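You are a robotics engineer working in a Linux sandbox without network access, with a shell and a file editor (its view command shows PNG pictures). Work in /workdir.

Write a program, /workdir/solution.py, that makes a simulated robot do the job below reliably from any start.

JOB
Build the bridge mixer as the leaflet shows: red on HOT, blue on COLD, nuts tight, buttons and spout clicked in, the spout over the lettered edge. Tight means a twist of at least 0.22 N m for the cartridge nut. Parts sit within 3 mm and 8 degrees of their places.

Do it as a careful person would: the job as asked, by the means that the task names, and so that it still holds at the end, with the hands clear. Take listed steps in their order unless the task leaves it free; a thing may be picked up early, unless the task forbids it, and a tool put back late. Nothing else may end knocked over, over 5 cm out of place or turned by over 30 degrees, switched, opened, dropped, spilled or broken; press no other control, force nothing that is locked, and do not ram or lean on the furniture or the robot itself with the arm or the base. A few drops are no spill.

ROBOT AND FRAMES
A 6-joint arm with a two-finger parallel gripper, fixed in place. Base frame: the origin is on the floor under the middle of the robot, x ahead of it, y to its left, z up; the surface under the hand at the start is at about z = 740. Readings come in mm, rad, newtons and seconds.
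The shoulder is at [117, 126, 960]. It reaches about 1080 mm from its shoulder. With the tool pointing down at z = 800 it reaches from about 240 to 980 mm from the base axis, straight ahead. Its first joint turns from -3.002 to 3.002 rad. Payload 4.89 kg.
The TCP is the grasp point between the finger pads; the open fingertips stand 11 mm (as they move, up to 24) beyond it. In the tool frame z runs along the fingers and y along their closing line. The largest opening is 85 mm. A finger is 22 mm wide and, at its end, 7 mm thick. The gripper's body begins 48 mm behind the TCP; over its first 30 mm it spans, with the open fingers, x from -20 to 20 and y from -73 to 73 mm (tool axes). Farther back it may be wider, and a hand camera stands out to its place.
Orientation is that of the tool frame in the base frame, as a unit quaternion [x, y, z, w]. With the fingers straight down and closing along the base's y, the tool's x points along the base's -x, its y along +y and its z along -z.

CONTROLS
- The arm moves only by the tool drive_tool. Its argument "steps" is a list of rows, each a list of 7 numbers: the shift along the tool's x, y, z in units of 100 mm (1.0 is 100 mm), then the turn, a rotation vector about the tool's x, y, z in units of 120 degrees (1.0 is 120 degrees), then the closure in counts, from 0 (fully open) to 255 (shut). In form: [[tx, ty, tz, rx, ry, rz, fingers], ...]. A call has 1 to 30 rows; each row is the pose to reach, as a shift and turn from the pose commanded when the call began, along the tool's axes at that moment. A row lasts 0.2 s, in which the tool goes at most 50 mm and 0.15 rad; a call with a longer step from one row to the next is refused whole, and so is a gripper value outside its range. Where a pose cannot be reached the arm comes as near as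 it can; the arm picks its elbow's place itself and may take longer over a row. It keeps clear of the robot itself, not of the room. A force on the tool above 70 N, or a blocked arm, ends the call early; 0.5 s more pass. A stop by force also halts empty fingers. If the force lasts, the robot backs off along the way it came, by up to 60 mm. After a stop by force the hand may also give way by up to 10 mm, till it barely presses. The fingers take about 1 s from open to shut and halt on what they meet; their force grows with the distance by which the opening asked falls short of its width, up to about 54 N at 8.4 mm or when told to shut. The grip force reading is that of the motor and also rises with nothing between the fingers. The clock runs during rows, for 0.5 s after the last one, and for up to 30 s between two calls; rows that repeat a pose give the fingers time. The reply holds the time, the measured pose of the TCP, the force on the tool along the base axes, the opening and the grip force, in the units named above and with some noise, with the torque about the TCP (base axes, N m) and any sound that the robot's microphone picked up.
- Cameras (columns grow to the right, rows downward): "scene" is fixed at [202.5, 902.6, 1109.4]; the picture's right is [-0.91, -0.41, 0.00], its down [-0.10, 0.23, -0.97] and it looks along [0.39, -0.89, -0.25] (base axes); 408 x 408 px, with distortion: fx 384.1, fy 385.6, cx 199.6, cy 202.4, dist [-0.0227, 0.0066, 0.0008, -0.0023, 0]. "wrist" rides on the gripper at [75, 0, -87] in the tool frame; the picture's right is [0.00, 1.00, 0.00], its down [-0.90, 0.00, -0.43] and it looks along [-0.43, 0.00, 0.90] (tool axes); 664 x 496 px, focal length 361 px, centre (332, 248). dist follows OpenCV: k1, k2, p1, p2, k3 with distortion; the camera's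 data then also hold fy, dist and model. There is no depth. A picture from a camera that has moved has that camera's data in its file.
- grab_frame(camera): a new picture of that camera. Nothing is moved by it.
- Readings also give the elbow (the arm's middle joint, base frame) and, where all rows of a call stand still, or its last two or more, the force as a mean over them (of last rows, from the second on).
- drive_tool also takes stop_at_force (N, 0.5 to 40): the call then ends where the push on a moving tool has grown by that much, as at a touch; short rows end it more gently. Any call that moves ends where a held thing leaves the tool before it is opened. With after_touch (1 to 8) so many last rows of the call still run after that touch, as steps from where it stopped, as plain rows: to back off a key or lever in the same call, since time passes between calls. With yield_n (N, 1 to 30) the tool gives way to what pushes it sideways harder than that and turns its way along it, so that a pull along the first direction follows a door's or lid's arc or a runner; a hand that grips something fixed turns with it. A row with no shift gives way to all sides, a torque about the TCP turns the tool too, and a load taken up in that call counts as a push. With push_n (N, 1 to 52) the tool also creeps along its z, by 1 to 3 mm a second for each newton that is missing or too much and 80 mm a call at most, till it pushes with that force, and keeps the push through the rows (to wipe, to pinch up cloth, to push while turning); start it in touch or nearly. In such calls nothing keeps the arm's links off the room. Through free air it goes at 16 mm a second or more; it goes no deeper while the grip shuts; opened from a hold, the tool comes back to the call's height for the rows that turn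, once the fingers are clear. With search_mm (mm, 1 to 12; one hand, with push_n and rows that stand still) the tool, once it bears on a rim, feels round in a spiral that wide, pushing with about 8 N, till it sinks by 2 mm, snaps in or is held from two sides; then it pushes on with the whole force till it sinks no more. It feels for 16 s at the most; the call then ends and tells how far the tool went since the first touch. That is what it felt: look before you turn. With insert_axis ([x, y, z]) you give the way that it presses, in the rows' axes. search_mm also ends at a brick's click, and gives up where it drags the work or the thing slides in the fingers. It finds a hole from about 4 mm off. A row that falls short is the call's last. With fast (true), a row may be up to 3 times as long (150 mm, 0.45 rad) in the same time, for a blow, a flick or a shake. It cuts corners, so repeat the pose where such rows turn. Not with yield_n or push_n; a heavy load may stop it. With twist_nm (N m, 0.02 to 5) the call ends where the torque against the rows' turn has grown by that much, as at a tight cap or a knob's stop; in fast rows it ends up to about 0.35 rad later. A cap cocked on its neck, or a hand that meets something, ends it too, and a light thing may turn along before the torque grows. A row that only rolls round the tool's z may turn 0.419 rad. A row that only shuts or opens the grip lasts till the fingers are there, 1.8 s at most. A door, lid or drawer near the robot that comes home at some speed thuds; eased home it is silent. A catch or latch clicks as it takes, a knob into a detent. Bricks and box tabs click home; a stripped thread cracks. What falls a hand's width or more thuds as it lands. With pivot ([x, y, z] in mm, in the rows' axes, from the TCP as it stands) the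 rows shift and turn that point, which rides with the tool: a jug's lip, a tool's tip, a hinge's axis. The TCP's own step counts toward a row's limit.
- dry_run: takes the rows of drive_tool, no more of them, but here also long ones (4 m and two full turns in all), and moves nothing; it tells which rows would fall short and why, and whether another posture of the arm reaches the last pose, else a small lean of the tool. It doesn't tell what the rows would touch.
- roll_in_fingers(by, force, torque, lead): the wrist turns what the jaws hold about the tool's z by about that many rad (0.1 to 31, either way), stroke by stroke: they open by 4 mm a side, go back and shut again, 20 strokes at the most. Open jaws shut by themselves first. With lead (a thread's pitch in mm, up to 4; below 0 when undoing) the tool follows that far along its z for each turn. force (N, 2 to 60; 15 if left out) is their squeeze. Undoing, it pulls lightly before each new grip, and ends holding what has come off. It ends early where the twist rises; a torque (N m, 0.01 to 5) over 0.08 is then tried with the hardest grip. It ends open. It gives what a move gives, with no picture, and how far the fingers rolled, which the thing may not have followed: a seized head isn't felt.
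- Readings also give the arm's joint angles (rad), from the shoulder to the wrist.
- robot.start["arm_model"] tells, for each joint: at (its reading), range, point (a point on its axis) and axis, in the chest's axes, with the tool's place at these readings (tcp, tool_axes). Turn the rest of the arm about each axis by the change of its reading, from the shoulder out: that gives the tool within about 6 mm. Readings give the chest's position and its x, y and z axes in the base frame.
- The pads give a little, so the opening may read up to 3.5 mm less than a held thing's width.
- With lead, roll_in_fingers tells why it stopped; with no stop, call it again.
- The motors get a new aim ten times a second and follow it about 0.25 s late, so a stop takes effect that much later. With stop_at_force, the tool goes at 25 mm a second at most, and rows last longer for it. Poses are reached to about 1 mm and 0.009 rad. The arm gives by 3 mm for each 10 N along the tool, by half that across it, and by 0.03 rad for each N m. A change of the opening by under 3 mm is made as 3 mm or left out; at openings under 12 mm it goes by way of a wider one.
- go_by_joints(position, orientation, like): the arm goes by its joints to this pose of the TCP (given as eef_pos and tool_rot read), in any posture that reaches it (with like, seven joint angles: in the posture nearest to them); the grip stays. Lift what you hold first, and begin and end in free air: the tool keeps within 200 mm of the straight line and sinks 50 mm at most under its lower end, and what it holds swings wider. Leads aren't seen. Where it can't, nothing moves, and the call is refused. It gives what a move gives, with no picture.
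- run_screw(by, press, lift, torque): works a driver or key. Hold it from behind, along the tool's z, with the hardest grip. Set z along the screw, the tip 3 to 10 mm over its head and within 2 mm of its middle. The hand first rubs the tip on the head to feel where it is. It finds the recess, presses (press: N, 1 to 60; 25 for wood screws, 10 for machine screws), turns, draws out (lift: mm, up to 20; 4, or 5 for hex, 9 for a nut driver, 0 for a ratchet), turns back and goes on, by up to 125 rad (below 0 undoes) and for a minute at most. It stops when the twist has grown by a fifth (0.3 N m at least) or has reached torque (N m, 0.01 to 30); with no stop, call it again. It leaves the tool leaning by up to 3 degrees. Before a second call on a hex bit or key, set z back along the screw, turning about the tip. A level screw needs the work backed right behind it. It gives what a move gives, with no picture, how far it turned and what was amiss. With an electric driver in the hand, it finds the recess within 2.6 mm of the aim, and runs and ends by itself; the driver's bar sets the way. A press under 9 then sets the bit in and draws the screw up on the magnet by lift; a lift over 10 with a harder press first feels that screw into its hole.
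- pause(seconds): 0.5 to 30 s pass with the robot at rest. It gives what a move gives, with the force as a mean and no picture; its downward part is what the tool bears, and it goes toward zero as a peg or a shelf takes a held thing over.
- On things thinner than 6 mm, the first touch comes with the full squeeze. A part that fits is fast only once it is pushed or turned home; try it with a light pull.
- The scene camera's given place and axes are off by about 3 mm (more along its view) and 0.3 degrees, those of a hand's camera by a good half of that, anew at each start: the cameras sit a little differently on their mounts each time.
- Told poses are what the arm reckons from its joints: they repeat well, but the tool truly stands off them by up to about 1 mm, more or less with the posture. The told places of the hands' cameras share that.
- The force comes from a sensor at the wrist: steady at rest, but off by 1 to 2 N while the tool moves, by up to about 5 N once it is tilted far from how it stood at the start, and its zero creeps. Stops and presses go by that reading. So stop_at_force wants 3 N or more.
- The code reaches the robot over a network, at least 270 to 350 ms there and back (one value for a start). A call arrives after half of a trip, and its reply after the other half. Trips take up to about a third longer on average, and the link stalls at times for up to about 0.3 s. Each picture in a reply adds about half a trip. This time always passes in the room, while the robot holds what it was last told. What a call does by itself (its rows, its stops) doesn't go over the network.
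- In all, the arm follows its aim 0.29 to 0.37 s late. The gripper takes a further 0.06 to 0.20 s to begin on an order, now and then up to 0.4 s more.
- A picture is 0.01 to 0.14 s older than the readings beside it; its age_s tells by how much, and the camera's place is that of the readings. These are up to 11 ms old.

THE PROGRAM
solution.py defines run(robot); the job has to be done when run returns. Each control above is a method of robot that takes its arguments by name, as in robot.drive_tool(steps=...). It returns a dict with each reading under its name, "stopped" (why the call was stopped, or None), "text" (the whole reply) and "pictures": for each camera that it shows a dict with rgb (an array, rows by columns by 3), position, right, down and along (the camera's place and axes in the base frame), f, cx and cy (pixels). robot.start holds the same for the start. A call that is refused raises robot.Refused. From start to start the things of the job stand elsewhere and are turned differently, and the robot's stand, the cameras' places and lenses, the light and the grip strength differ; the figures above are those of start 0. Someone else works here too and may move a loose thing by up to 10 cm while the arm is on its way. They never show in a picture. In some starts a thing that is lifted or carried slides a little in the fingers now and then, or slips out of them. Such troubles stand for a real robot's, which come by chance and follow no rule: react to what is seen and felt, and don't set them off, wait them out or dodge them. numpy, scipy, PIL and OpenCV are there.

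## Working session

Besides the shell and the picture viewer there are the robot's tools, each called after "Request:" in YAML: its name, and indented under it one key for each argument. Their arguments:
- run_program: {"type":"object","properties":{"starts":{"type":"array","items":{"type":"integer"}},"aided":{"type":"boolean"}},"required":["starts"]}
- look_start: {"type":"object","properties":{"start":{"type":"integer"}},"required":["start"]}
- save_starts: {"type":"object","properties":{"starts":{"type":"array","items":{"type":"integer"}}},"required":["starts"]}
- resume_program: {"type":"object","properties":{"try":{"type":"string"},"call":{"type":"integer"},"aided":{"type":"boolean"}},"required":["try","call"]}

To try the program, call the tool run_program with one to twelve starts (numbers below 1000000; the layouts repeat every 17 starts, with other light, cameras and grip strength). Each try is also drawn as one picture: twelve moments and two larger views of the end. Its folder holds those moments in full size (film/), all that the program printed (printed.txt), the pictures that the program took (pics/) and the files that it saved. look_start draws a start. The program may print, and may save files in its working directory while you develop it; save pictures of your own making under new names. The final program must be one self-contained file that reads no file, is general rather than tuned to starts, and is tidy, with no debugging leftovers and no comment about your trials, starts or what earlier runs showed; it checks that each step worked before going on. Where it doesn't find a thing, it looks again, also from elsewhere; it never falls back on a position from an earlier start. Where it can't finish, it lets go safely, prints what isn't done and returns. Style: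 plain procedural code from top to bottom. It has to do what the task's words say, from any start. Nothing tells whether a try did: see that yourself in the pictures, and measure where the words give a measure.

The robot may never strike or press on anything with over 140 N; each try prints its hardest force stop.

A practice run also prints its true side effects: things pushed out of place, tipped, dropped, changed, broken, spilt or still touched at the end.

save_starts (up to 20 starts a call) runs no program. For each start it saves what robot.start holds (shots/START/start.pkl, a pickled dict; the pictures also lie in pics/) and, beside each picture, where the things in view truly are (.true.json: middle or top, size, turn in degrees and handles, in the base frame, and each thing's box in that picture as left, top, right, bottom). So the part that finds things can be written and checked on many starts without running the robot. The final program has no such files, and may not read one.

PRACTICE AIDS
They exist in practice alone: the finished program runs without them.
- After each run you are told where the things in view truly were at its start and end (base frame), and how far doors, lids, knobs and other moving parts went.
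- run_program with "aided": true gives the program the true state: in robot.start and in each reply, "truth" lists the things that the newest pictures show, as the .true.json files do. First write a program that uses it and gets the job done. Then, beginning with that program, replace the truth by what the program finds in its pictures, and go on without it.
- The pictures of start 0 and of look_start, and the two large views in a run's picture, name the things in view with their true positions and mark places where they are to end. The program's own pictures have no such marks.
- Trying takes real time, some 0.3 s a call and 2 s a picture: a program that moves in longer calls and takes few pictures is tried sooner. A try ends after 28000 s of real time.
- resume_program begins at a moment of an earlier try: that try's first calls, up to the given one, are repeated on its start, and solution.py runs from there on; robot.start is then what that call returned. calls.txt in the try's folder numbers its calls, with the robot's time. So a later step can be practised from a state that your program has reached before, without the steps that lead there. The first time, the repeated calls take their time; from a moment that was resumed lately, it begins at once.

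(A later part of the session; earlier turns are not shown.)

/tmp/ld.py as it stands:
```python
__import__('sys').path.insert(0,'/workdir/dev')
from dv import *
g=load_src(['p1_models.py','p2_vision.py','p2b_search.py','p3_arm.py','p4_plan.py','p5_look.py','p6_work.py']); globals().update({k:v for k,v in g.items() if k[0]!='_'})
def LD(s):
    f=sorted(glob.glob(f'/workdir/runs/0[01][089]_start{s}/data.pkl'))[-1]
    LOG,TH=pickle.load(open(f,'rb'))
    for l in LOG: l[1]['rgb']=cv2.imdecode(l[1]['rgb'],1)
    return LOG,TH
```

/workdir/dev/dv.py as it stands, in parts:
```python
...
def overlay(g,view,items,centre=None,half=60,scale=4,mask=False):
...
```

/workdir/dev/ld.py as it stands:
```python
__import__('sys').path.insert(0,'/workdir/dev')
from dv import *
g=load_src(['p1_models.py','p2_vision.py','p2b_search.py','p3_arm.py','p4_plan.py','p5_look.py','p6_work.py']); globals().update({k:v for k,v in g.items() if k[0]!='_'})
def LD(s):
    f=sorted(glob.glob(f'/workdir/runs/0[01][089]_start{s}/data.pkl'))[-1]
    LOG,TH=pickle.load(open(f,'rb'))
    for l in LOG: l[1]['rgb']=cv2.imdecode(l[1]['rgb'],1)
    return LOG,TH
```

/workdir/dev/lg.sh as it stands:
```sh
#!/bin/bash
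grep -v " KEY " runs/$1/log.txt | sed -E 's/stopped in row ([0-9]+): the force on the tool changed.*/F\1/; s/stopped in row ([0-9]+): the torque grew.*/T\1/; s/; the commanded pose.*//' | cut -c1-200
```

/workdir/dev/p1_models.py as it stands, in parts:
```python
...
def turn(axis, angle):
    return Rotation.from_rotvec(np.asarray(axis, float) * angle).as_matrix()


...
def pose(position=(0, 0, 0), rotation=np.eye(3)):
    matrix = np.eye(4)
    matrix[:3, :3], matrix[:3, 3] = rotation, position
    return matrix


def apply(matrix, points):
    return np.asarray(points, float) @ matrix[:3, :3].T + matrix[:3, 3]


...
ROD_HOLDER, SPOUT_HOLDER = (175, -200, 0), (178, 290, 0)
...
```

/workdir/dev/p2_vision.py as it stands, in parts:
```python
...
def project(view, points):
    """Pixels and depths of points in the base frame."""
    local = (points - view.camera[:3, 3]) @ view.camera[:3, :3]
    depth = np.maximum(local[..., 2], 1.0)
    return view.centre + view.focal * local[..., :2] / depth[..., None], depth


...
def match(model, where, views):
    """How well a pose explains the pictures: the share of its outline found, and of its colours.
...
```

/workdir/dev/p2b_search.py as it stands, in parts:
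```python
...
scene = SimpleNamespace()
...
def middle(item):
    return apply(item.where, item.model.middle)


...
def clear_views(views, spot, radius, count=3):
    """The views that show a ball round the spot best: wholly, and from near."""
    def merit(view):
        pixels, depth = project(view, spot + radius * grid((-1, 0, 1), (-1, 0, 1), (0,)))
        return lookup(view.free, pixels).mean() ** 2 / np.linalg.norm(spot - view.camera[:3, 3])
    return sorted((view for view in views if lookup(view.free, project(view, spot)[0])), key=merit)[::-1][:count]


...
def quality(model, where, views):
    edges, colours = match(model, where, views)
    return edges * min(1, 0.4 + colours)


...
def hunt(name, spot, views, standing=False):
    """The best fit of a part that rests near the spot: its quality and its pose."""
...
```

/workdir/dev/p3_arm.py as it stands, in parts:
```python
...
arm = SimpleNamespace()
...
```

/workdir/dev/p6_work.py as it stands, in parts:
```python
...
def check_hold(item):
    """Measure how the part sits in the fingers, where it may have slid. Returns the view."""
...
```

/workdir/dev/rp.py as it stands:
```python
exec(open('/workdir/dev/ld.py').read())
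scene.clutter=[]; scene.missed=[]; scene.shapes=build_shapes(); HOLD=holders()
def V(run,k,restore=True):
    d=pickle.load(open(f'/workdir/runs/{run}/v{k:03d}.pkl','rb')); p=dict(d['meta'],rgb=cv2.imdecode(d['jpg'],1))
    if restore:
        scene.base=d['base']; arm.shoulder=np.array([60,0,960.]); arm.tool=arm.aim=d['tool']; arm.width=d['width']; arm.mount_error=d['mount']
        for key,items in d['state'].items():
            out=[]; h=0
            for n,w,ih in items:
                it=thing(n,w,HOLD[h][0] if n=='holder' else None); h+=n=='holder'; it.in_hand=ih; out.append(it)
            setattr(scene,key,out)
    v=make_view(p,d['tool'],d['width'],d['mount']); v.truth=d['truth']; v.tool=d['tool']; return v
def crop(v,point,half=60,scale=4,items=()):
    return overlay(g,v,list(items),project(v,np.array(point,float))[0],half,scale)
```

Request:
run_program:
  starts: [34,35,36,37,38,39,40,41,42,43,44,45]
  aided: true

```text
start 34: the program ran to its end; ended at 816 s after 380 calls; force stops 0; side effects: none; picture: runs/020_start34/film.png
truly, at the start (base frame, mm): red cartridge middle [442.0, -368.0, 753.0], turned -77.0 degrees; tap shroud middle [569.0, 367.0, 757.0], turned 4.0 degrees; cross handle middle [627.0, 250.0, 761.0], turned 105.0 degrees; blue cartridge middle [696.0, 7.0, 787.0], turned -145.0 degrees; tap shroud middle [738.0, -139.0, 769.0], turned 14.0 degrees; cross handle middle [631.0, -322.0, 761.0], turned 50.0 degrees; flow limiter middle [807.0, -318.0, 760.0], turned 23.0 degrees; spout ring middle [783.0, 235.0, 760.0], turned -14.0 degrees; lift rod middle [785.0, -215.0, 793.0], turned -90.0 degrees; cartridge nut middle [474.0, 194.0, 748.0], turned 165.0 degrees; red button middle [735.0, -45.0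, 758.0], turned 96.0 degrees; cartridge nut middle [462.0, -165.0, 748.0], turned -135.0 degrees; blue button middle [788.0, 186.0, 758.0], turned 124.0 degrees; swan-neck spout middle [786.0, 366.0, 757.0], turned 63.0 degrees; mixer base middle [610.0, -15.0, 789.0], turned -90.0 degrees; mixer board middle [660.0, -15.0, 758.0], turned -90.0 degrees
truly, at the end (base frame, mm): tap shroud middle [610.0, -93.0, 827.0], turned -76.0 degrees; cross handle middle [610.0, 63.0, 855.0], turned 90.0 degrees; tap shroud middle [610.0, 62.0, 827.0], turned 36.0 degrees; cross handle middle [610.0, -93.0, 855.0], turned 90.0 degrees; spout ring middle [609.0, -15.0, 818.0], turned -149.0 degrees; lift rod middle [643.0, -15.0, 815.0], turned -90.0 degrees; red button middle [610.0, 63.0, 871.0], turned 99.0 degrees; blue button middle [610.0, -93.0, 871.0], turned 109.0 degrees; swan-neck spout middle [573.0, -15.0, 870.0], turned -90.0 degrees; mixer base middle [610.0, -15.0, 789.0], turned -90.0 degrees; mixer board middle [660.0, -15.0, 758.0], turned -90.0 degrees; mixer leaflet middle [939.0, -41.0, 873.0], turned -88.0 degrees
shroud: the grasp missed
The mixer is built.

start 35: the program ran to its end; ended at 1181 s after 541 calls; force stops 0; side effects: none; picture: runs/020_start35/film.png
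truly, at the start (base frame, mm): red cartridge middle [618.0, -317.0, 775.0], turned 173.0 degrees; tap shroud middle [636.0, 415.0, 757.0], turned -126.0 degrees; cross handle middle [740.0, 384.0, 757.0], turned -164.0 degrees; blue cartridge middle [749.0, 159.0, 787.0], turned 155.0 degrees; tap shroud middle [849.0, -14.0, 769.0], turned -111.0 degrees; cross handle middle [799.0, -320.0, 752.0], turned 35.0 degrees; flow limiter middle [660.0, -219.0, 760.0], turned 110.0 degrees; spout ring middle [852.0, 394.0, 748.0], turned -168.0 degrees; lift rod middle [835.0, -165.0, 793.0], turned -90.0 degrees; cartridge nut middle [537.0, 267.0, 755.0], turned -24.0 degrees; red button middle [784.0, -39.0, 758.0], turned -92.0 degrees; cartridge nut middle [539.0, -210.0, 755.0], turned 107.0 degrees; blue button middle [723.0, 223.0, 758.0], turned -34.0 degrees; swan-neck spout middle [838.0, 286.0, 819.0], turned 0.0 degrees; mixer base middle [660.0, 35.0, 789.0], turned -90.0 degrees; mixer board middle [710.0, 35.0, 758.0], turned -90.0 degrees
truly, at the end (base frame, mm): tap shroud middle [660.0, -43.0, 827.0], turned 165.0 degrees; cross handle middle [659.0, 113.0, 855.0], turned -180.0 degrees; tap shroud middle [659.0, 113.0, 827.0], turned -108.0 degrees; cross handle middle [659.0, -43.0, 855.0], turned 0.0 degrees; spout ring middle [660.0, 34.0, 818.0], turned -175.0 degrees; lift rod middle [835.0, -165.0, 793.0], turned -90.0 degrees; red button middle [660.0, 113.0, 871.0], turned -89.0 degrees; blue button middle [660.0, -43.0, 871.0], turned -71.0 degrees; swan-neck spout middle [838.0, 286.0, 819.0], turned 0.0 degrees
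shroud: the grasp missed
lift rod: the grasp missed
lift rod: the grasp missed
lift rod: the grasp missed
lift rod: the grasp missed
lift rod: the grasp missed
lift rod: the grasp missed
lift rod: the grasp missed
lift rod: it has been moved
lift rod: the grasp missed
lift rod: it cannot be grasped where it is
lift rod: the grasp missed
Not done: lift rod, spout

start 36: the program ran to its end; ended at 866 s after 399 calls; force stops 0; side effects: none; picture: runs/020_start36/film.png
truly, at the start (base frame, mm): red cartridge middle [556.0, -80.0, 787.0], turned 149.0 degrees; tap shroud middle [571.0, 498.0, 763.0], turned -21.0 degrees; cross handle middle [705.0, 508.0, 749.0], turned -125.0 degrees; blue cartridge middle [744.0, 120.0, 787.0], turned 103.0 degrees; tap shroud middle [830.0, 72.0, 769.0], turned -13.0 degrees; cross handle middle [831.0, -124.0, 761.0], turned 154.0 degrees; flow limiter middle [772.0, -196.0, 760.0], turned -91.0 degrees; spout ring middle [762.0, 384.0, 760.0], turned -107.0 degrees; lift rod middle [835.0, -65.0, 793.0], turned -90.0 degrees; cartridge nut middle [559.0, 359.0, 760.0], turned 95.0 degrees; cartridge nut middle [526.0, 11.0, 748.0], turned -63.0 degrees; blue button middle [826.0, 306.0, 758.0], turned 71.0 degrees; swan-neck spout middle [829.0, 517.0, 757.0], turned 67.0 degrees
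truly, at the end (base frame, mm): tap shroud middle [659.0, 57.0, 827.0], turned 71.0 degrees; cross handle middle [660.0, 214.0, 855.0], turned 180.0 degrees; tap shroud middle [660.0, 213.0, 827.0], turned -11.0 degrees; cross handle middle [660.0, 57.0, 855.0], turned 90.0 degrees; spout ring middle [660.0, 136.0, 818.0], turned -82.0 degrees; red button middle [660.0, 213.0, 871.0], turned 61.0 degrees; blue button middle [660.0, 57.0, 871.0], turned 72.0 degrees; swan-neck spout middle [623.0, 133.0, 870.0], turned -87.0 degrees; mixer base middle [660.0, 135.0, 789.0], turned -90.0 degrees; mixer board middle [710.0, 135.0, 758.0], turned -90.0 degrees; mixer leaflet middle [985.0, 126.0, 873.0], turned -90.0 degrees
spout: it slipped out
spout: stopped in row 4: the held thing left the tool; the commanded pose is now the measured one
The mixer is built.

start 37: the program ran to its end; ended at 810 s after 373 calls; force stops 0; side effects: none; picture: runs/020_start37/film.png
truly, at the start (base frame, mm): red cartridge middle [633.0, -262.0, 775.0], turned 55.0 degrees; tap shroud middle [715.0, 472.0, 757.0], turned -93.0 degrees; cross handle middle [780.0, 331.0, 761.0], turned -69.0 degrees; blue cartridge middle [953.0, 69.0, 787.0], turned -118.0 degrees; tap shroud middle [932.0, -66.0, 769.0], turned -86.0 degrees; cross handle middle [965.0, -192.0, 761.0], turned -128.0 degrees; flow limiter middle [888.0, -231.0, 760.0], turned 31.0 degrees; spout ring middle [889.0, 344.0, 760.0], turned -65.0 degrees; lift rod middle [935.0, -115.0, 793.0], turned -90.0 degrees; cartridge nut middle [664.0, 313.0, 760.0], turned -178.0 degrees; red button middle [849.0, 214.0, 758.0], turned -170.0 degrees; cartridge nut middle [721.0, -150.0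, 760.0], turned -73.0 degrees; blue button middle [885.0, 52.0, 758.0], turned -152.0 degrees; swan-neck spout middle [803.0, 442.0, 761.0], turned 96.0 degrees
truly, at the end (base frame, mm): tap shroud middle [760.0, 7.0, 827.0], turned -67.0 degrees; cross handle middle [760.0, 163.0, 855.0], turned -90.0 degrees; tap shroud middle [760.0, 163.0, 827.0], turned -11.0 degrees; cross handle middle [760.0, 7.0, 855.0], turned -180.0 degrees; spout ring middle [760.0, 86.0, 818.0], turned -12.0 degrees; lift rod middle [794.0, 85.0, 815.0], turned -107.0 degrees; red button middle [760.0, 163.0, 871.0], turned -162.0 degrees; blue button middle [760.0, 7.0, 871.0], turned -151.0 degrees; swan-neck spout middle [724.0, 85.0, 870.0], turned -90.0 degrees; mixer base middle [760.0, 85.0, 789.0], turned -90.0 degrees; mixer board middle [810.0, 85.0, 758.0], turned -90.0 degrees; mixer leaflet middle [1095.0, 82.0, 873.0], turned -90.0 degrees
handle: the grasp missed
The mixer is built.

start 38: the program ran to its end; ended at 757 s after 372 calls; force stops 0; side effects: none; picture: runs/020_start38/film.png
truly, at the start (base frame, mm): red cartridge middle [627.0, -178.0, 787.0], turned -100.0 degrees; tap shroud middle [581.0, 252.0, 769.0], turned -80.0 degrees; cross handle middle [684.0, 357.0, 749.0], turned 3.0 degrees; blue cartridge middle [781.0, -19.0, 787.0], turned 129.0 degrees; tap shroud middle [758.0, -221.0, 769.0], turned -167.0 degrees; cross handle middle [800.0, -369.0, 752.0], turned 36.0 degrees; flow limiter middle [708.0, -281.0, 760.0], turned -166.0 degrees; spout ring middle [747.0, 334.0, 756.0], turned 73.0 degrees; lift rod middle [835.0, -215.0, 793.0], turned -90.0 degrees; cartridge nut middle [537.0, 150.0, 755.0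], turned 89.0 degrees; red button middle [838.0, 105.0, 758.0], turned 0.0 degrees; cartridge nut middle [512.0, -221.0, 748.0], turned -67.0 degrees; blue button middle [751.0, 148.0, 758.0], turned -105.0 degrees; swan-neck spout middle [829.0, 348.0, 760.0], turned 100.0 degrees
truly, at the end (base frame, mm): tap shroud middle [660.0, 63.0, 827.0], turned 159.0 degrees; cross handle middle [660.0, 63.0, 855.0], turned 0.0 degrees; tap shroud middle [660.0, -94.0, 827.0], turned -143.0 degrees; cross handle middle [660.0, -93.0, 855.0], turned 0.0 degrees; spout ring middle [660.0, -15.0, 818.0], turned 108.0 degrees; lift rod middle [694.0, -15.0, 815.0], turned -90.0 degrees; red button middle [660.0, 63.0, 871.0], turned -7.0 degrees; blue button middle [660.0, -93.0, 871.0], turned -104.0 degrees; swan-neck spout middle [624.0, -15.0, 870.0], turned -90.0 degrees; mixer base middle [660.0, -15.0, 789.0], turned -90.0 degrees; mixer board middle [710.0, -15.0, 758.0], turned -90.0 degrees; mixer leaflet middle [995.0, -7.0, 873.0], turned -91.0 degrees
shroud: the grasp missed
The mixer is built.

start 39: the program ran to its end; ended at 1209 s after 519 calls; force stops 0; side effects: none; picture: runs/020_start39/film.png
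truly, at the start (base frame, mm): red cartridge middle [595.0, -242.0, 753.0], turned -88.0 degrees; tap shroud middle [672.0, 350.0, 769.0], turned -166.0 degrees; cross handle middle [775.0, 448.0, 749.0], turned 135.0 degrees; blue cartridge middle [942.0, 242.0, 787.0], turned -40.0 degrees; tap shroud middle [785.0, -86.0, 769.0], turned 84.0 degrees; cross handle middle [896.0, -265.0, 757.0], turned -111.0 degrees; flow limiter middle [846.0, -183.0, 760.0], turned -18.0 degrees; spout ring middle [856.0, 391.0, 760.0], turned 87.0 degrees; lift rod middle [935.0, -115.0, 793.0], turned -90.0 degrees; cartridge nut middle [597.0, 202.0, 748.0], turned -106.0 degrees; red button middle [904.0, 124.0, 758.0], turned 136.0 degrees; cartridge nut middle [734.0, -268.0, 755.0], turned -149.0 degrees; blue button middle [932.0, 199.0, 758.0], turned 6.0 degrees; swan-neck spout middle [938.0, 336.0, 819.0], turned 0.0 degrees; mixer base middle [760.0, 85.0, 789.0], turned -90.0 degrees
truly, at the end (base frame, mm): tap shroud middle [760.0, 162.0, 827.0], turned -166.0 degrees; cross handle middle [760.0, 163.0, 855.0], turned 89.0 degrees; tap shroud middle [760.0, 7.0, 827.0], turned -18.0 degrees; cross handle middle [760.0, 7.0, 855.0], turned 180.0 degrees; spout ring middle [760.0, 85.0, 818.0], turned 118.0 degrees; lift rod middle [794.0, 85.0, 815.0], turned -88.0 degrees; red button middle [760.0, 163.0, 871.0], turned 129.0 degrees; blue button middle [760.0, 7.0, 871.0], turned -1.0 degrees; swan-neck spout middle [723.0, 84.0, 870.0], turned -88.0 degrees; mixer base middle [760.0, 85.0, 789.0], turned -90.0 degrees; mixer board middle [810.0, 85.0, 758.0], turned -90.0 degrees; mixer leaflet middle [1090.0, 87.0, 873.0], turned -92.0 degrees
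nut: stopped in row 6: the held thing left the tool; the commanded pose is now the measured one
nut: stopped in row 8: the held thing left the tool; the commanded pose is now the measured one
handle: stopped in row 5: the held thing left the tool; the commanded pose is now the measured one
handle: it has been moved
spout: it slid too far in the fingers
spout: it slipped out
The mixer is built.

start 40: the program ran to its end; ended at 813 s after 385 calls; force stops 0; side effects: none; picture: runs/020_start40/film.png
truly, at the start (base frame, mm): red cartridge middle [619.0, -270.0, 787.0], turned 23.0 degrees; tap shroud middle [544.0, 387.0, 763.0], turned -16.0 degrees; cross handle middle [685.0, 347.0, 761.0], turned 24.0 degrees; blue cartridge middle [748.0, 54.0, 787.0], turned 159.0 degrees; tap shroud middle [773.0, -153.0, 769.0], turned -16.0 degrees; cross handle middle [698.0, -281.0, 761.0], turned 174.0 degrees; flow limiter middle [814.0, -237.0, 760.0], turned -18.0 degrees; spout ring middle [780.0, 263.0, 760.0], turned 171.0 degrees; lift rod middle [835.0, -165.0, 793.0], turned -90.0 degrees; cartridge nut middle [530.0, 253.0, 757.0], turned -95.0 degrees; red button middle [798.0, 1.0, 758.0], turned 77.0 degrees; cartridge nut middle [590.0, -220.0, 760.0], turned -81.0 degrees; blue button middle [822.0, 175.0, 758.0], turned -16.0 degrees; swan-neck spout middle [865.0, 356.0, 758.0], turned 25.0 degrees
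truly, at the end (base frame, mm): tap shroud middle [659.0, -43.0, 827.0], turned 31.0 degrees; cross handle middle [660.0, 113.0, 855.0], turned 0.0 degrees; tap shroud middle [659.0, 113.0, 827.0], turned 11.0 degrees; cross handle middle [660.0, -43.0, 855.0], turned -180.0 degrees; spout ring middle [660.0, 34.0, 818.0], turned 95.0 degrees; lift rod middle [694.0, 34.0, 816.0], turned -95.0 degrees; red button middle [660.0, 113.0, 871.0], turned 92.0 degrees; blue button middle [660.0, -43.0, 871.0], turned -16.0 degrees; swan-neck spout middle [623.0, 36.0, 870.0], turned -91.0 degrees; mixer base middle [660.0, 35.0, 789.0], turned -90.0 degrees; mixer board middle [710.0, 35.0, 758.0], turned -90.0 degrees; mixer leaflet middle [991.0, 0.0, 873.0], turned -88.0 degrees
The mixer is built.

start 41: the program ran to its end; ended at 1239 s after 572 calls; force stops 0; side effects: none; picture: runs/020_start41/film.png
truly, at the start (base frame, mm): red cartridge middle [603.0, -209.0, 775.0], turned 143.0 degrees; tap shroud middle [720.0, 440.0, 764.0], turned 159.0 degrees; cross handle middle [794.0, 351.0, 761.0], turned 160.0 degrees; blue cartridge middle [863.0, 131.0, 787.0], turned -48.0 degrees; tap shroud middle [940.0, -9.0, 769.0], turned -32.0 degrees; cross handle middle [803.0, -224.0, 761.0], turned -106.0 degrees; flow limiter middle [814.0, -148.0, 760.0], turned -172.0 degrees; spout ring middle [911.0, 332.0, 760.0], turned 1.0 degrees; lift rod middle [935.0, -115.0, 793.0], turned -90.0 degrees; cartridge nut middle [668.0, 245.0, 760.0], turned -137.0 degrees; red button middle [940.0, 83.0, 758.0], turned 83.0 degrees; cartridge nut middle [675.0, -263.0, 757.0], turned -115.0 degrees; blue button middle [930.0, 158.0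, 758.0], turned -132.0 degrees; swan-neck spout middle [880.0, 446.0, 758.0], turned 91.0 degrees; mixer base middle [760.0, 85.0, 789.0], turned -90.0 degrees; mixer board middle [810.0, 85.0, 758.0], turned -90.0 degrees
truly, at the end (base frame, mm): tap shroud middle [759.0, 8.0, 827.0], turned 69.0 degrees; cross handle middle [760.0, 164.0, 855.0], turned 91.0 degrees; tap shroud middle [760.0, 165.0, 827.0], turned -28.0 degrees; cross handle middle [760.0, 8.0, 855.0], turned -91.0 degrees; spout ring middle [759.0, 86.0, 818.0], turned 40.0 degrees; lift rod middle [935.0, -115.0, 793.0], turned -90.0 degrees; red button middle [760.0, 164.0, 871.0], turned 79.0 degrees; blue button middle [760.0, 8.0, 871.0], turned -110.0 degrees; swan-neck spout middle [898.0, 446.0, 762.0], turned 112.0 degrees; mixer leaflet middle [1091.0, 95.0, 873.0], turned -90.0 degrees; mixer base middle [760.0, 86.0, 789.0], turned -90.0 degrees; mixer board middle [810.0, 85.0, 758.0], turned -90.0 degrees
shroud: it has been moved
handle: it has been moved
red button: stopped in row 4: the held thing left the tool; the commanded pose is now the measured one
limiter: stopped in row 16: the held thing left the tool; the commanded pose is now the measured one
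lift rod: it has been moved
lift rod: it has been moved
lift rod: it has been moved
lift rod: it slipped out
lift rod: the grasp missed
lift rod: it cannot be grasped where it is
lift rod: the grasp missed
lift rod: it cannot be grasped where it is
lift rod: it cannot be grasped where it is
lift rod: it cannot be grasped where it is
lift rod: it cannot be grasped where it is
Not done: lift rod, spout

start 42: the program ran to its end; ended at 774 s after 368 calls; force stops 0; side effects: none; picture: runs/020_start42/film.png
truly, at the start (base frame, mm): red cartridge middle [626.0, -83.0, 787.0], turned -84.0 degrees; tap shroud middle [589.0, 409.0, 764.0], turned -83.0 degrees; cross handle middle [723.0, 397.0, 761.0], turned -160.0 degrees; blue cartridge middle [879.0, 199.0, 787.0], turned 60.0 degrees; tap shroud middle [815.0, 70.0, 769.0], turned 97.0 degrees; cross handle middle [780.0, -208.0, 761.0], turned 176.0 degrees; flow limiter middle [908.0, -198.0, 760.0], turned -174.0 degrees; spout ring middle [835.0, 387.0, 760.0], turned -99.0 degrees; lift rod middle [885.0, -115.0, 793.0], turned -90.0 degrees; cartridge nut middle [563.0, 244.0, 748.0], turned 131.0 degrees; red button middle [804.0, 175.0, 758.0], turned 118.0 degrees; cartridge nut middle [589.0, -149.0, 755.0], turned -120.0 degrees; swan-neck spout middle [903.0, 440.0, 758.0], turned -132.0 degrees
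truly, at the end (base frame, mm): tap shroud middle [710.0, 8.0, 827.0], turned -68.0 degrees; cross handle middle [711.0, 163.0, 855.0], turned -180.0 degrees; tap shroud middle [710.0, 163.0, 827.0], turned 99.0 degrees; cross handle middle [711.0, 7.0, 855.0], turned 90.0 degrees; spout ring middle [709.0, 86.0, 818.0], turned -68.0 degrees; lift rod middle [744.0, 85.0, 815.0], turned -91.0 degrees; red button middle [710.0, 163.0, 871.0], turned 109.0 degrees; blue button middle [710.0, 7.0, 871.0], turned 144.0 degrees; swan-neck spout middle [674.0, 86.0, 870.0], turned -90.0 degrees; mixer base middle [710.0, 85.0, 789.0], turned -90.0 degrees; mixer board middle [760.0, 85.0, 758.0], turned -90.0 degrees; mixer leaflet middle [1045.0, 106.0, 873.0], turned -90.0 degrees
The mixer is built.

start 43: the program ran to its end; ended at 793 s after 389 calls; force stops 0; side effects: none; picture: runs/020_start43/film.png
truly, at the start (base frame, mm): red cartridge middle [670.0, -296.0, 787.0], turned 151.0 degrees; tap shroud middle [693.0, 364.0, 769.0], turned 84.0 degrees; cross handle middle [771.0, 365.0, 761.0], turned -74.0 degrees; blue cartridge middle [885.0, -16.0, 787.0], turned -127.0 degrees; tap shroud middle [932.0, 126.0, 769.0], turned 62.0 degrees; cross handle middle [785.0, -255.0, 761.0], turned -60.0 degrees; flow limiter middle [908.0, -241.0, 760.0], turned -176.0 degrees; spout ring middle [848.0, 406.0, 748.0], turned 111.0 degrees; lift rod middle [935.0, -165.0, 793.0], turned -90.0 degrees; cartridge nut middle [617.0, 184.0, 748.0], turned -101.0 degrees; red button middle [920.0, 39.0, 758.0], turned 100.0 degrees; cartridge nut middle [636.0, -156.0, 755.0], turned 168.0 degrees; blue button middle [826.0, 247.0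, 758.0], turned 35.0 degrees; swan-neck spout middle [1014.0, 311.0, 759.0], turned 134.0 degrees; mixer base middle [760.0, 35.0, 789.0], turned -90.0 degrees; mixer board middle [810.0, 35.0, 758.0], turned -90.0 degrees
truly, at the end (base frame, mm): tap shroud middle [760.0, -43.0, 827.0], turned 68.0 degrees; cross handle middle [760.0, 113.0, 855.0], turned -90.0 degrees; tap shroud middle [760.0, 114.0, 827.0], turned 65.0 degrees; cross handle middle [760.0, -43.0, 855.0], turned -90.0 degrees; spout ring middle [760.0, 34.0, 818.0], turned 143.0 degrees; lift rod middle [794.0, 35.0, 815.0], turned -102.0 degrees; red button middle [760.0, 113.0, 871.0], turned 99.0 degrees; blue button middle [760.0, -43.0, 871.0], turned 34.0 degrees; swan-neck spout middle [725.0, 45.0, 870.0], turned -106.0 degrees; mixer base middle [760.0, 35.0, 789.0], turned -90.0 degrees; mixer board middle [810.0, 35.0, 758.0], turned -90.0 degrees; mixer leaflet middle [1085.0, 35.0, 873.0], turned -90.0 degrees
handle: the grasp missed
The mixer is built.

start 44: the program ran to its end; ended at 885 s after 418 calls; force stops 0; side effects: none; picture: runs/020_start44/film.png
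truly, at the start (base frame, mm): red cartridge middle [644.0, -101.0, 787.0], turned 9.0 degrees; tap shroud middle [574.0, 362.0, 769.0], turned -57.0 degrees; cross handle middle [724.0, 345.0, 761.0], turned -109.0 degrees; blue cartridge middle [772.0, 206.0, 787.0], turned -140.0 degrees; tap shroud middle [769.0, -33.0, 769.0], turned 177.0 degrees; cross handle middle [813.0, -198.0, 761.0], turned 178.0 degrees; flow limiter middle [888.0, -160.0, 748.0], turned -91.0 degrees; spout ring middle [787.0, 433.0, 756.0], turned -28.0 degrees; lift rod middle [835.0, -115.0, 793.0], turned -90.0 degrees; cartridge nut middle [504.0, 309.0, 748.0], turned -33.0 degrees; red button middle [801.0, 30.0, 758.0], turned -156.0 degrees; cartridge nut middle [596.0, -263.0, 756.0], turned 122.0 degrees; blue button middle [801.0, 308.0, 758.0], turned -5.0 degrees; swan-neck spout middle [671.0, 456.0, 760.0], turned 90.0 degrees
truly, at the end (base frame, mm): tap shroud middle [660.0, 164.0, 827.0], turned -72.0 degrees; cross handle middle [659.0, 163.0, 855.0], turned 180.0 degrees; tap shroud middle [660.0, 7.0, 827.0], turned 169.0 degrees; cross handle middle [660.0, 7.0, 855.0], turned 90.0 degrees; spout ring middle [660.0, 85.0, 818.0], turned -36.0 degrees; lift rod middle [693.0, 85.0, 815.0], turned -88.0 degrees; red button middle [660.0, 163.0, 871.0], turned -153.0 degrees; blue button middle [660.0, 7.0, 871.0], turned -18.0 degrees; swan-neck spout middle [623.0, 85.0, 870.0], turned -90.0 degrees; mixer base middle [660.0, 85.0, 789.0], turned -90.0 degrees; mixer board middle [710.0, 85.0, 758.0], turned -90.0 degrees; mixer leaflet middle [985.0, 85.0, 873.0], turned -90.0 degrees
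blue cartridge: stopped in row 5: the held thing left the tool; the commanded pose is now the measured one
nut: stopped in row 7: the held thing left the tool; the commanded pose is now the measured one
The mixer is built.

start 45: the program ran to its end; ended at 833 s after 398 calls; force stops 0; side effects: none; picture: runs/020_start45/film.png
truly, at the start (base frame, mm): red cartridge middle [688.0, -356.0, 775.0], turned -54.0 degrees; tap shroud middle [675.0, 323.0, 762.0], turned -144.0 degrees; cross handle middle [909.0, 260.0, 761.0], turned 163.0 degrees; blue cartridge middle [914.0, 124.0, 787.0], turned -55.0 degrees; tap shroud middle [985.0, -142.0, 769.0], turned 51.0 degrees; cross handle middle [838.0, -369.0, 753.0], turned 103.0 degrees; flow limiter middle [896.0, -368.0, 748.0], turned -4.0 degrees; spout ring middle [954.0, 334.0, 756.0], turned 95.0 degrees; lift rod middle [985.0, -215.0, 793.0], turned -90.0 degrees; cartridge nut middle [657.0, -91.0, 748.0], turned 70.0 degrees; red button middle [933.0, -234.0, 758.0], turned 77.0 degrees; cartridge nut middle [659.0, -281.0, 748.0], turned -164.0 degrees; blue button middle [946.0, 41.0, 758.0], turned -45.0 degrees; swan-neck spout middle [1050.0, 308.0, 754.0], turned 134.0 degrees
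truly, at the end (base frame, mm): tap shroud middle [810.0, -93.0, 827.0], turned -144.0 degrees; cross handle middle [811.0, 63.0, 855.0], turned 90.0 degrees; tap shroud middle [810.0, 63.0, 827.0], turned 75.0 degrees; cross handle middle [810.0, -93.0, 855.0], turned 90.0 degrees; spout ring middle [809.0, -14.0, 818.0], turned 6.0 degrees; lift rod middle [844.0, -15.0, 815.0], turned -105.0 degrees; red button middle [810.0, 63.0, 871.0], turned 69.0 degrees; blue button middle [810.0, -93.0, 871.0], turned -39.0 degrees; swan-neck spout middle [774.0, -15.0, 870.0], turned -90.0 degrees; mixer base middle [810.0, -15.0, 789.0], turned -90.0 degrees; mixer board middle [860.0, -15.0, 758.0], turned -90.0 degrees; mixer leaflet middle [1144.0, -17.0, 873.0], turned -92.0 degrees
The mixer is built.
```

```bash
cd /workdir; for s in 35 41; do bash dev/lg.sh 020_start$s | head -2; bash dev/lg.sh 020_start$s | awk '/done ring/{f=1} f' | grep -E "inspect|stock" | head -5; echo; done; for s in 43 39 36; do bash dev/lg.sh 020_start$s | awk '/done lift rod/{f=1} f' | grep -E "grasp|hold|TROUBLE|sits|pushed|lowered|pressed|searched|set down"; echo; done
```

```text
  25 p8 base (659.5 35.2 751.2) mount (-0.2 -1.4 0.6) leaflet (901.8 26.3 739.2)
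  84 p23 stock missing [] real 514
 724 p94 inspect lift rod 0.23 0.17 0.23 moved (-5.6 5.7 3.6) ERR(-290.1 -91.5 -41.8) tilt 86/0
 761 p101 stock missing [] real 1409
 776 p104 inspect lift rod 0.26 0.25 0.26 moved (-4.9 1.1 3.6) ERR(-285.3 -97.5 -36.5) tilt 86/0
 808 p110 stock missing [] real 1446
 822 p113 inspect lift rod 0.26 0.25 0.26 moved (-4.1 0.9 3.9) ERR(-284.4 -97.7 -36.4) tilt 86/0

  24 p8 base (760.6 85.7 752.6) mount (1.7 0.8 -3.3) leaflet (999.6 98.4 740.6)
  79 p23 stock missing ['blue cartridge', 'spout'] real 601
 951 p149 inspect lift rod 0.25 0.31 0.31 moved (-4.6 -2.7 6.3) ERR(-16.2 579.9 -47.0) tilt 86/0
 973 p153 inspect lift rod 0.28 0.30 0.30 moved (2.0 -0.2 0.1) ERR(-14.3 579.7 -47.0) tilt 86/0
1002 p158 inspect lift rod 0.20 0.24 0.24 moved (-5.6 5.0 -0.0) ERR(-16.8 582.8 -47.0) tilt 86/0
1038 p164 inspect lift rod 0.24 0.28 0.28 moved (-10.4 5.6 0.3) ERR(-25.1 585.7 -46.6) tilt 84/0
1069 p170 stock missing [] real 1937

 703 p98 grasp PARK-lay w19 p96 l15 o16 (1014.7 311.5 758.7)
 726 p100 hold w18.0 q0.08 ERR(3.9 -1.1 -1.0) tilt 97/102 firm (-0.2 -0.0 -0.0)(0.0 -0.1 -0.5) q0.11 slid (4.3 -1.8 -1.1)(0.3 6.4 -3.7) q0.61 SLID
 730 p100 set down (-0.8 0.7 -0.4) F4
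 740 p102 grasp direct w17 p45 l49 o16 (495.2 336.3 746.7)
 767 p104 hold w18.0 q0.44 ERR(-0.0 -7.0 -2.2) tilt 0/1 firm (-0.1 -0.0 -0.0)(0.0 -0.7 -0.2) q0.48 slid (-3.3 1.3 2.8)(-4.8 -1.0 -5.5) q0.55 SLID
 772 p105 hold w18.0 q0.57 ERR(-0.8 -11.0 -1.7) tilt 0/1 firm (0.0 -0.0 0.0)(0.0 -0.0 -0.0) q0.58 slid (-0.0 -0.0 0.1)(-0.1 -0.0 -0.0) q0.59 
 780 p105 lowered 0.90 (-0.5 -0.3) (1.7 -5.0 2.3) F1
 782 p105 pushed -0.15 (-5.0 -7.7 31.8) True None
 786 p106 sits spout 0.38 (-0.1 -0.4 -0.1) 0.19 1.56 moved (-0.1 1.2 -0.0) ERR(-1.4 -9.5 -1.9) tilt 0/0

 954 p132 grasp direct w17 p37 l35 o16 (938.4 336.1 818.3)
 980 p134 hold w18.0 q0.21 ERR(0.1 -0.1 -0.8) tilt 0/1 firm (-0.2 -0.0 0.0)(0.1 -0.1 -0.6) q0.25 slid (-1.9 0.6 4.2)(0.4 -2.9 1.2) q0.51 SLID
 980 p134 TROUBLE it slid too far in the fingers
 990 p136 hold w18.0 q0.16 ERR(-0.6 -1.1 -4.0) tilt 3/4 firm (-0.4 0.0 -0.4)(0.1 -1.0 -0.4) q0.34 slid (-0.3 2.4 2.2)(0.3 -5.1 2.5) q0.42 SLID
 994 p136 set down (0.3 -0.5 -0.7) F2
1065 p145 grasp direct w17 p59 l34 o16 (499.0 302.8 750.6)
1082 p146 TROUBLE it slipped out
1140 p154 grasp direct w17 p59 l35 o16 (503.8 302.2 753.4)
1165 p156 hold w18.0 q0.23 ERR(0.6 -0.8 -0.7) tilt 0/1 firm (-0.4 -0.0 -0.2)(-0.1 0.4 -0.2) q0.56 slid (-0.3 -0.3 -0.6)(-0.4 0.4 -0.6) q0.58 SLID
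1173 p156 lowered 1.43 (0.3 1.0) (-1.6 1.3 2.4) F1
1175 p156 pushed 0.01 (-4.5 0.2 32.2) False None
1194 p156 pressed (1.4 0.3 1.9) (-2.6 -0.4 25.2) False
1197 p156 pressed (1.2 0.2 0.8) (-8.5 1.5 50.9) True
1203 p157 sits spout 0.50 (1.5 -0.0 0.8) 1.07 1.66 moved (1.0 -0.7 0.1) ERR(1.3 -0.4 -1.3) tilt 1/0

 706 p91 grasp direct w17 p45 l39 o16 (829.4 517.1 756.8)
 722 p92 TROUBLE it slipped out
 761 p100 grasp direct w17 p45 l39 o16 (824.4 518.9 757.0)
 781 p101 TROUBLE stopped in row 4: the held thing left the tool
 818 p109 grasp direct w17 p59 l37 o6 (767.4 531.8 753.9)
 845 p111 hold w17.8 q0.47 ERR(0.9 0.2 -0.1) tilt 0/3 firm (0.2 0.0 -0.1)(-0.0 1.1 -0.1) q0.52 slid (0.7 0.3 -0.6)(-2.0 1.9 -1.0) q0.54 
 853 p111 lowered 0.27 (-0.8 -0.2) (-3.4 -4.6 -3.8) F1
 855 p111 pushed -2.64 (-7.2 -1.1 29.2) True None
 860 p112 sits spout 0.48 (0.3 -0.5 0.2) 0.60 0.46 moved (-0.1 -0.1 2.4) ERR(0.9 0.9 -1.3) tilt 0/0
```

```bash
cd /workdir; export OMP_NUM_THREADS=1 OPENBLAS_NUM_THREADS=1; bash dev/lg.sh 020_start43 | grep -E " p10[1-4] "; cat > /tmp/a.py <<'E'
exec(open('/workdir/dev/rp.py').read())
ims=[]
for run,k in (('020_start43',101),('020_start43',102),('020_start43',103),('020_start43',104),('020_start43',105),('020_start43',106)):
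    v=V(run,k); 
    if k<103: V(run,103)
    it=(scene.held or scene.loose)[-1]
    ims.append(overlay(g,v,[(it.model,it.where)],np.array([332,248.]),330,1)[80:580])
cv2.imwrite('/tmp/s.png',np.vstack([np.hstack(ims[:3]),np.hstack(ims[3:])]))
E
python3 /tmp/a.py
```

```text
 740 p102 inspect spout 0.44 0.46 0.46 moved (-3.5 1.6 -11.5) ERR(0.2 2.3 -7.3) tilt 94/95
 740 p102 grasp direct w17 p45 l49 o16 (495.2 336.3 746.7)
 749 p103 near spout 0.49 0.42 moved (0.3 0.1 0.7) ERR(0.5 2.4 -6.6) tilt 95/95
 753 p103 in (-0.0 0.8 -0.2) None
 754 p103 width 18.00 17.70
 757 p103 lifted (-2.9 1.9 -2.9) 18.00 None
 767 p104 hold w18.0 q0.44 ERR(-0.0 -7.0 -2.2) tilt 0/1 firm (-0.1 -0.0 -0.0)(0.0 -0.7 -0.2) q0.48 slid (-3.3 1.3 2.8)(-4.8 -1.0 -5.5) q0.55 SLID
 767 p104 base shift (-0.1 -0.2 -0.0) 0.52
```

View /tmp/s.png

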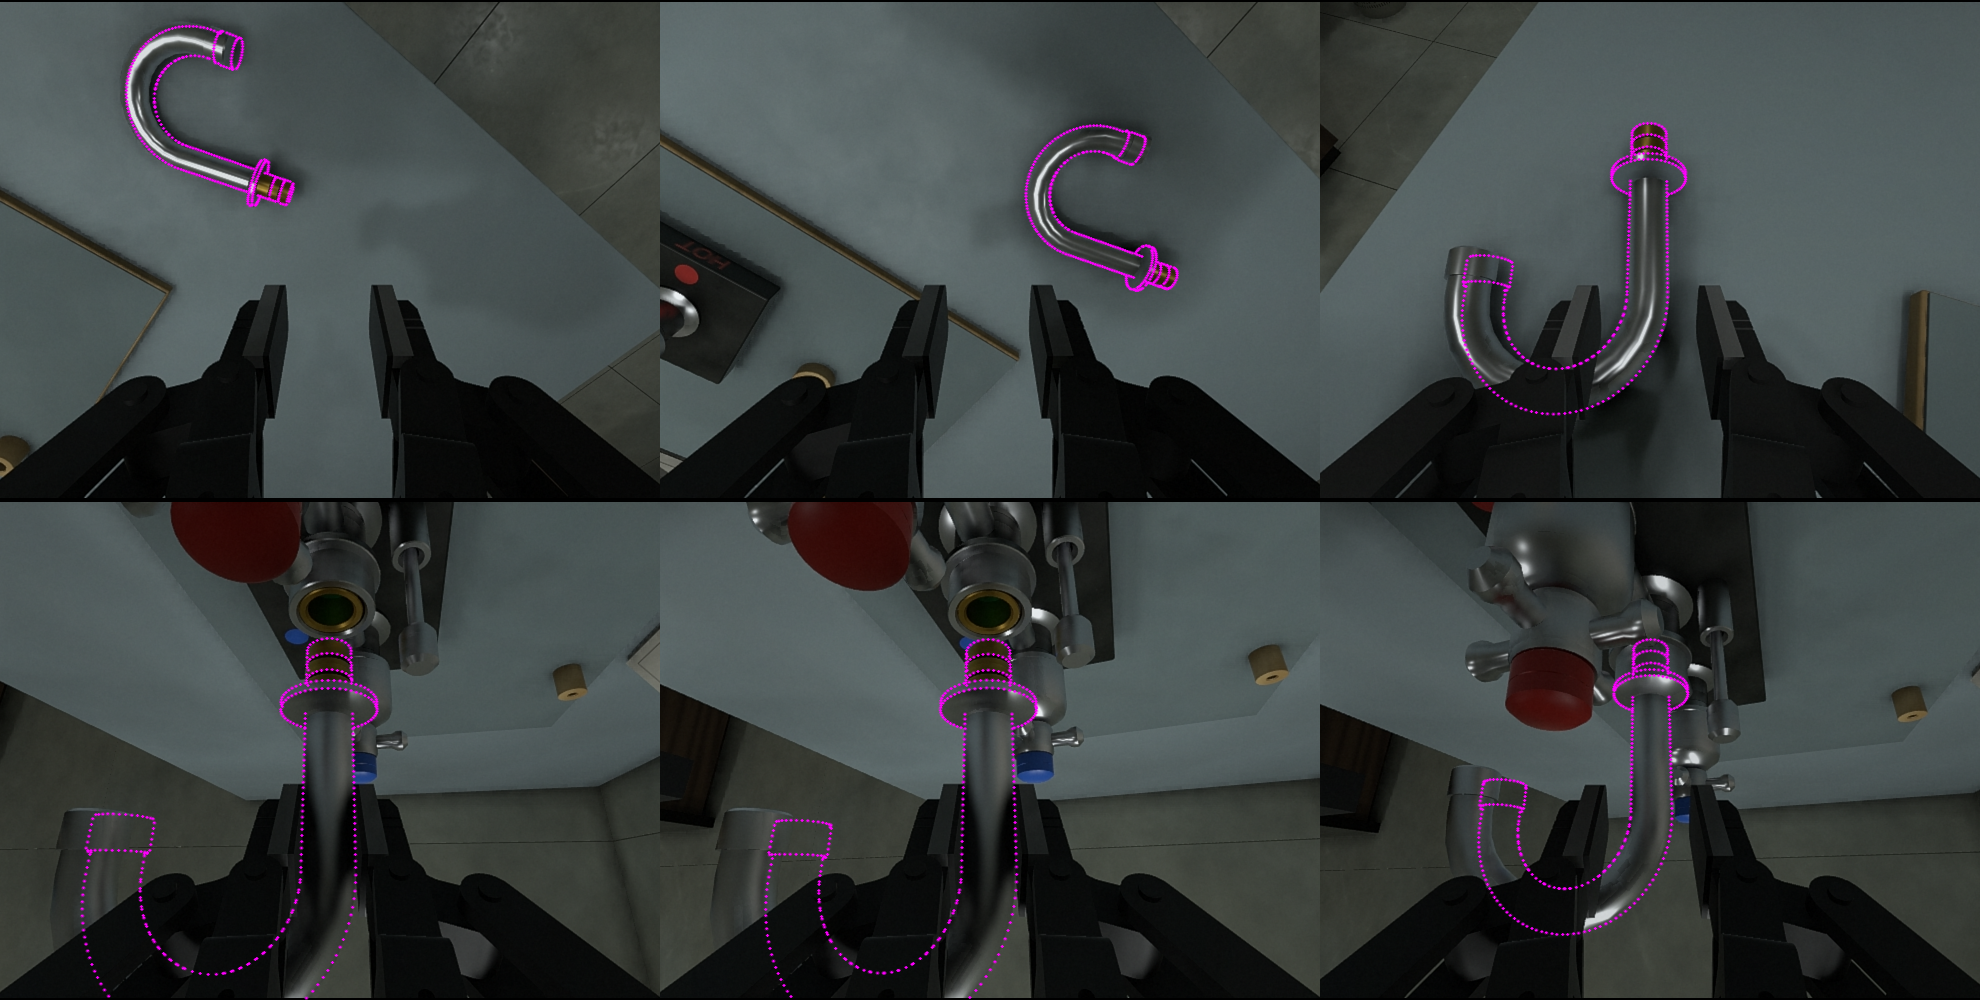

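```bash
cd /workdir; export OMP_NUM_THREADS=1 OPENBLAS_NUM_THREADS=1; cat > /tmp/a.py <<'E'
exec(open('/workdir/dev/rp.py').read())
import re,glob
for n in ('note','note_fit','note_hold'): g[n]=lambda *a:None
for f in sorted(glob.glob('/workdir/runs/016*/log.txt')+glob.glob('/workdir/runs/020*/log.txt')):
    run=f.split('/')[-2]; name=''; last=None
    for l in open(f):
        m=re.match(r'\s*\d+ p(\d+) inspect ([a-z ]+) (.*)',l)
        if m: name=m.group(2)
        m=re.match(r'\s*\d+ p(\d+) base shift',l)
        if m and name=='spout': last=int(m.group(1))
    if not last or run=='016_start22': continue
    v=V(run,last); it=scene.held[0]; it.grip_width=arm.width; g['look']=lambda:v; check_hold(it)
    t=[t for t in v.truth if 'swan' in t['name']][0]
    yaw=np.degrees(np.arctan2(it.where[1,0],it.where[0,0])); A=np.arange(-30,30.1,1)
    q=np.array([quality(it.model,it.where@pose(rotation=turn(Z,np.radians(a))),[v]) for a in A]); b=q.argmax()
    print(run,'true-est %.1f'%(t['yaw']+90-yaw),'best %+d q%.2f'%(A[b],q[b]),'second %.2f'%q[abs(A-A[b])>3].max(),'med %.2f'%np.median(q))
ims=[]
for run in ('020_start35','020_start41'):
    vs=[V(run,k) for k in range(9,24)]; V(run,23)
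    h=apply(scene.base,ROD_HOLDER); m=scene.shapes['lift rod']; cv=clear_views(vs,h,m.radius)
    q,w=hunt('lift rod',h,vs,True); print(run,q,w[:3,3]-h,[round(quality(m,pose(h),[v]),2) for v in cv])
    V(run,24); it=[i for i in scene.loose if i.name=='lift rod'][0]; c2=clear_views(vs,middle(it),m.radius); print(middle(it),quality(m,it.where,c2))
    ims.append(np.hstack([overlay(g,v,[],project(v,h+40*Z)[0],50,4) for v in (cv*3)[:3]]+[overlay(g,v,[(m,it.where)],project(v,middle(it))[0],100,2) for v in c2[:1]]))
cv2.imwrite('/tmp/s.png',np.vstack(ims))
E
python3 /tmp/a.py
```

```text
016_start18 true-est 0.1 best +0 q0.30 second 0.10 med 0.07
016_start19 true-est 0.1 best +0 q0.65 second 0.19 med 0.14
016_start21 true-est -0.4 best +0 q0.59 second 0.27 med 0.15
016_start25 true-est 0.1 best +0 q0.58 second 0.55 med 0.50
016_start26 true-est 0.3 best +0 q0.52 second 0.48 med 0.43
016_start28 true-est 0.3 best +0 q0.57 second 0.54 med 0.48
016_start29 true-est -0.4 best -22 q0.53 second 0.53 med 0.48
016_start30 true-est -0.2 best +0 q0.51 second 0.50 med 0.44
016_start31 true-est 0.1 best +0 q0.67 second 0.30 med 0.18
016_start32 true-est -0.1 best +0 q0.51 second 0.49 med 0.44
016_start33 true-est -1.0 best +0 q0.47 second 0.46 med 0.41
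020_start34 true-est -0.4 best +0 q0.59 second 0.24 med 0.14
020_start36 true-est 2.8 best +2 q0.53 second 0.50 med 0.46
020_start37 true-est -0.9 best -22 q0.56 second 0.53 med 0.48
020_start38 true-est -0.2 best +0 q0.62 second 0.27 med 0.17
020_start39 true-est -0.1 best +0 q0.58 second 0.20 med 0.15
020_start40 true-est -1.3 best +0 q0.48 second 0.47 med 0.43
020_start42 true-est -0.1 best +0 q0.58 second 0.55 med 0.50
020_start43 true-est -16.1 best +0 q0.58 second 0.57 med 0.53
020_start44 true-est -0.1 best +0 q0.67 second 0.30 med 0.17
020_start45 true-est 0.4 best +0 q0.63 second 0.60 med 0.54
020_start35 0.3250943009014548 [10.43618248 -0.24581245  1.24197833] [np.float64(0.34), np.float64(0.15), np.float64(0.39)]
[ 550.54740055 -262.25266283  747.64397622] 0.3295138387627679
020_start41 0.26168058957805157 [11.25029916 -0.67252257  2.0575182 ] [np.float64(0.08), np.float64(0.16), np.float64(0.16)]
[923.330526   467.64310929 739.72808002] 0.36283950835973033
```

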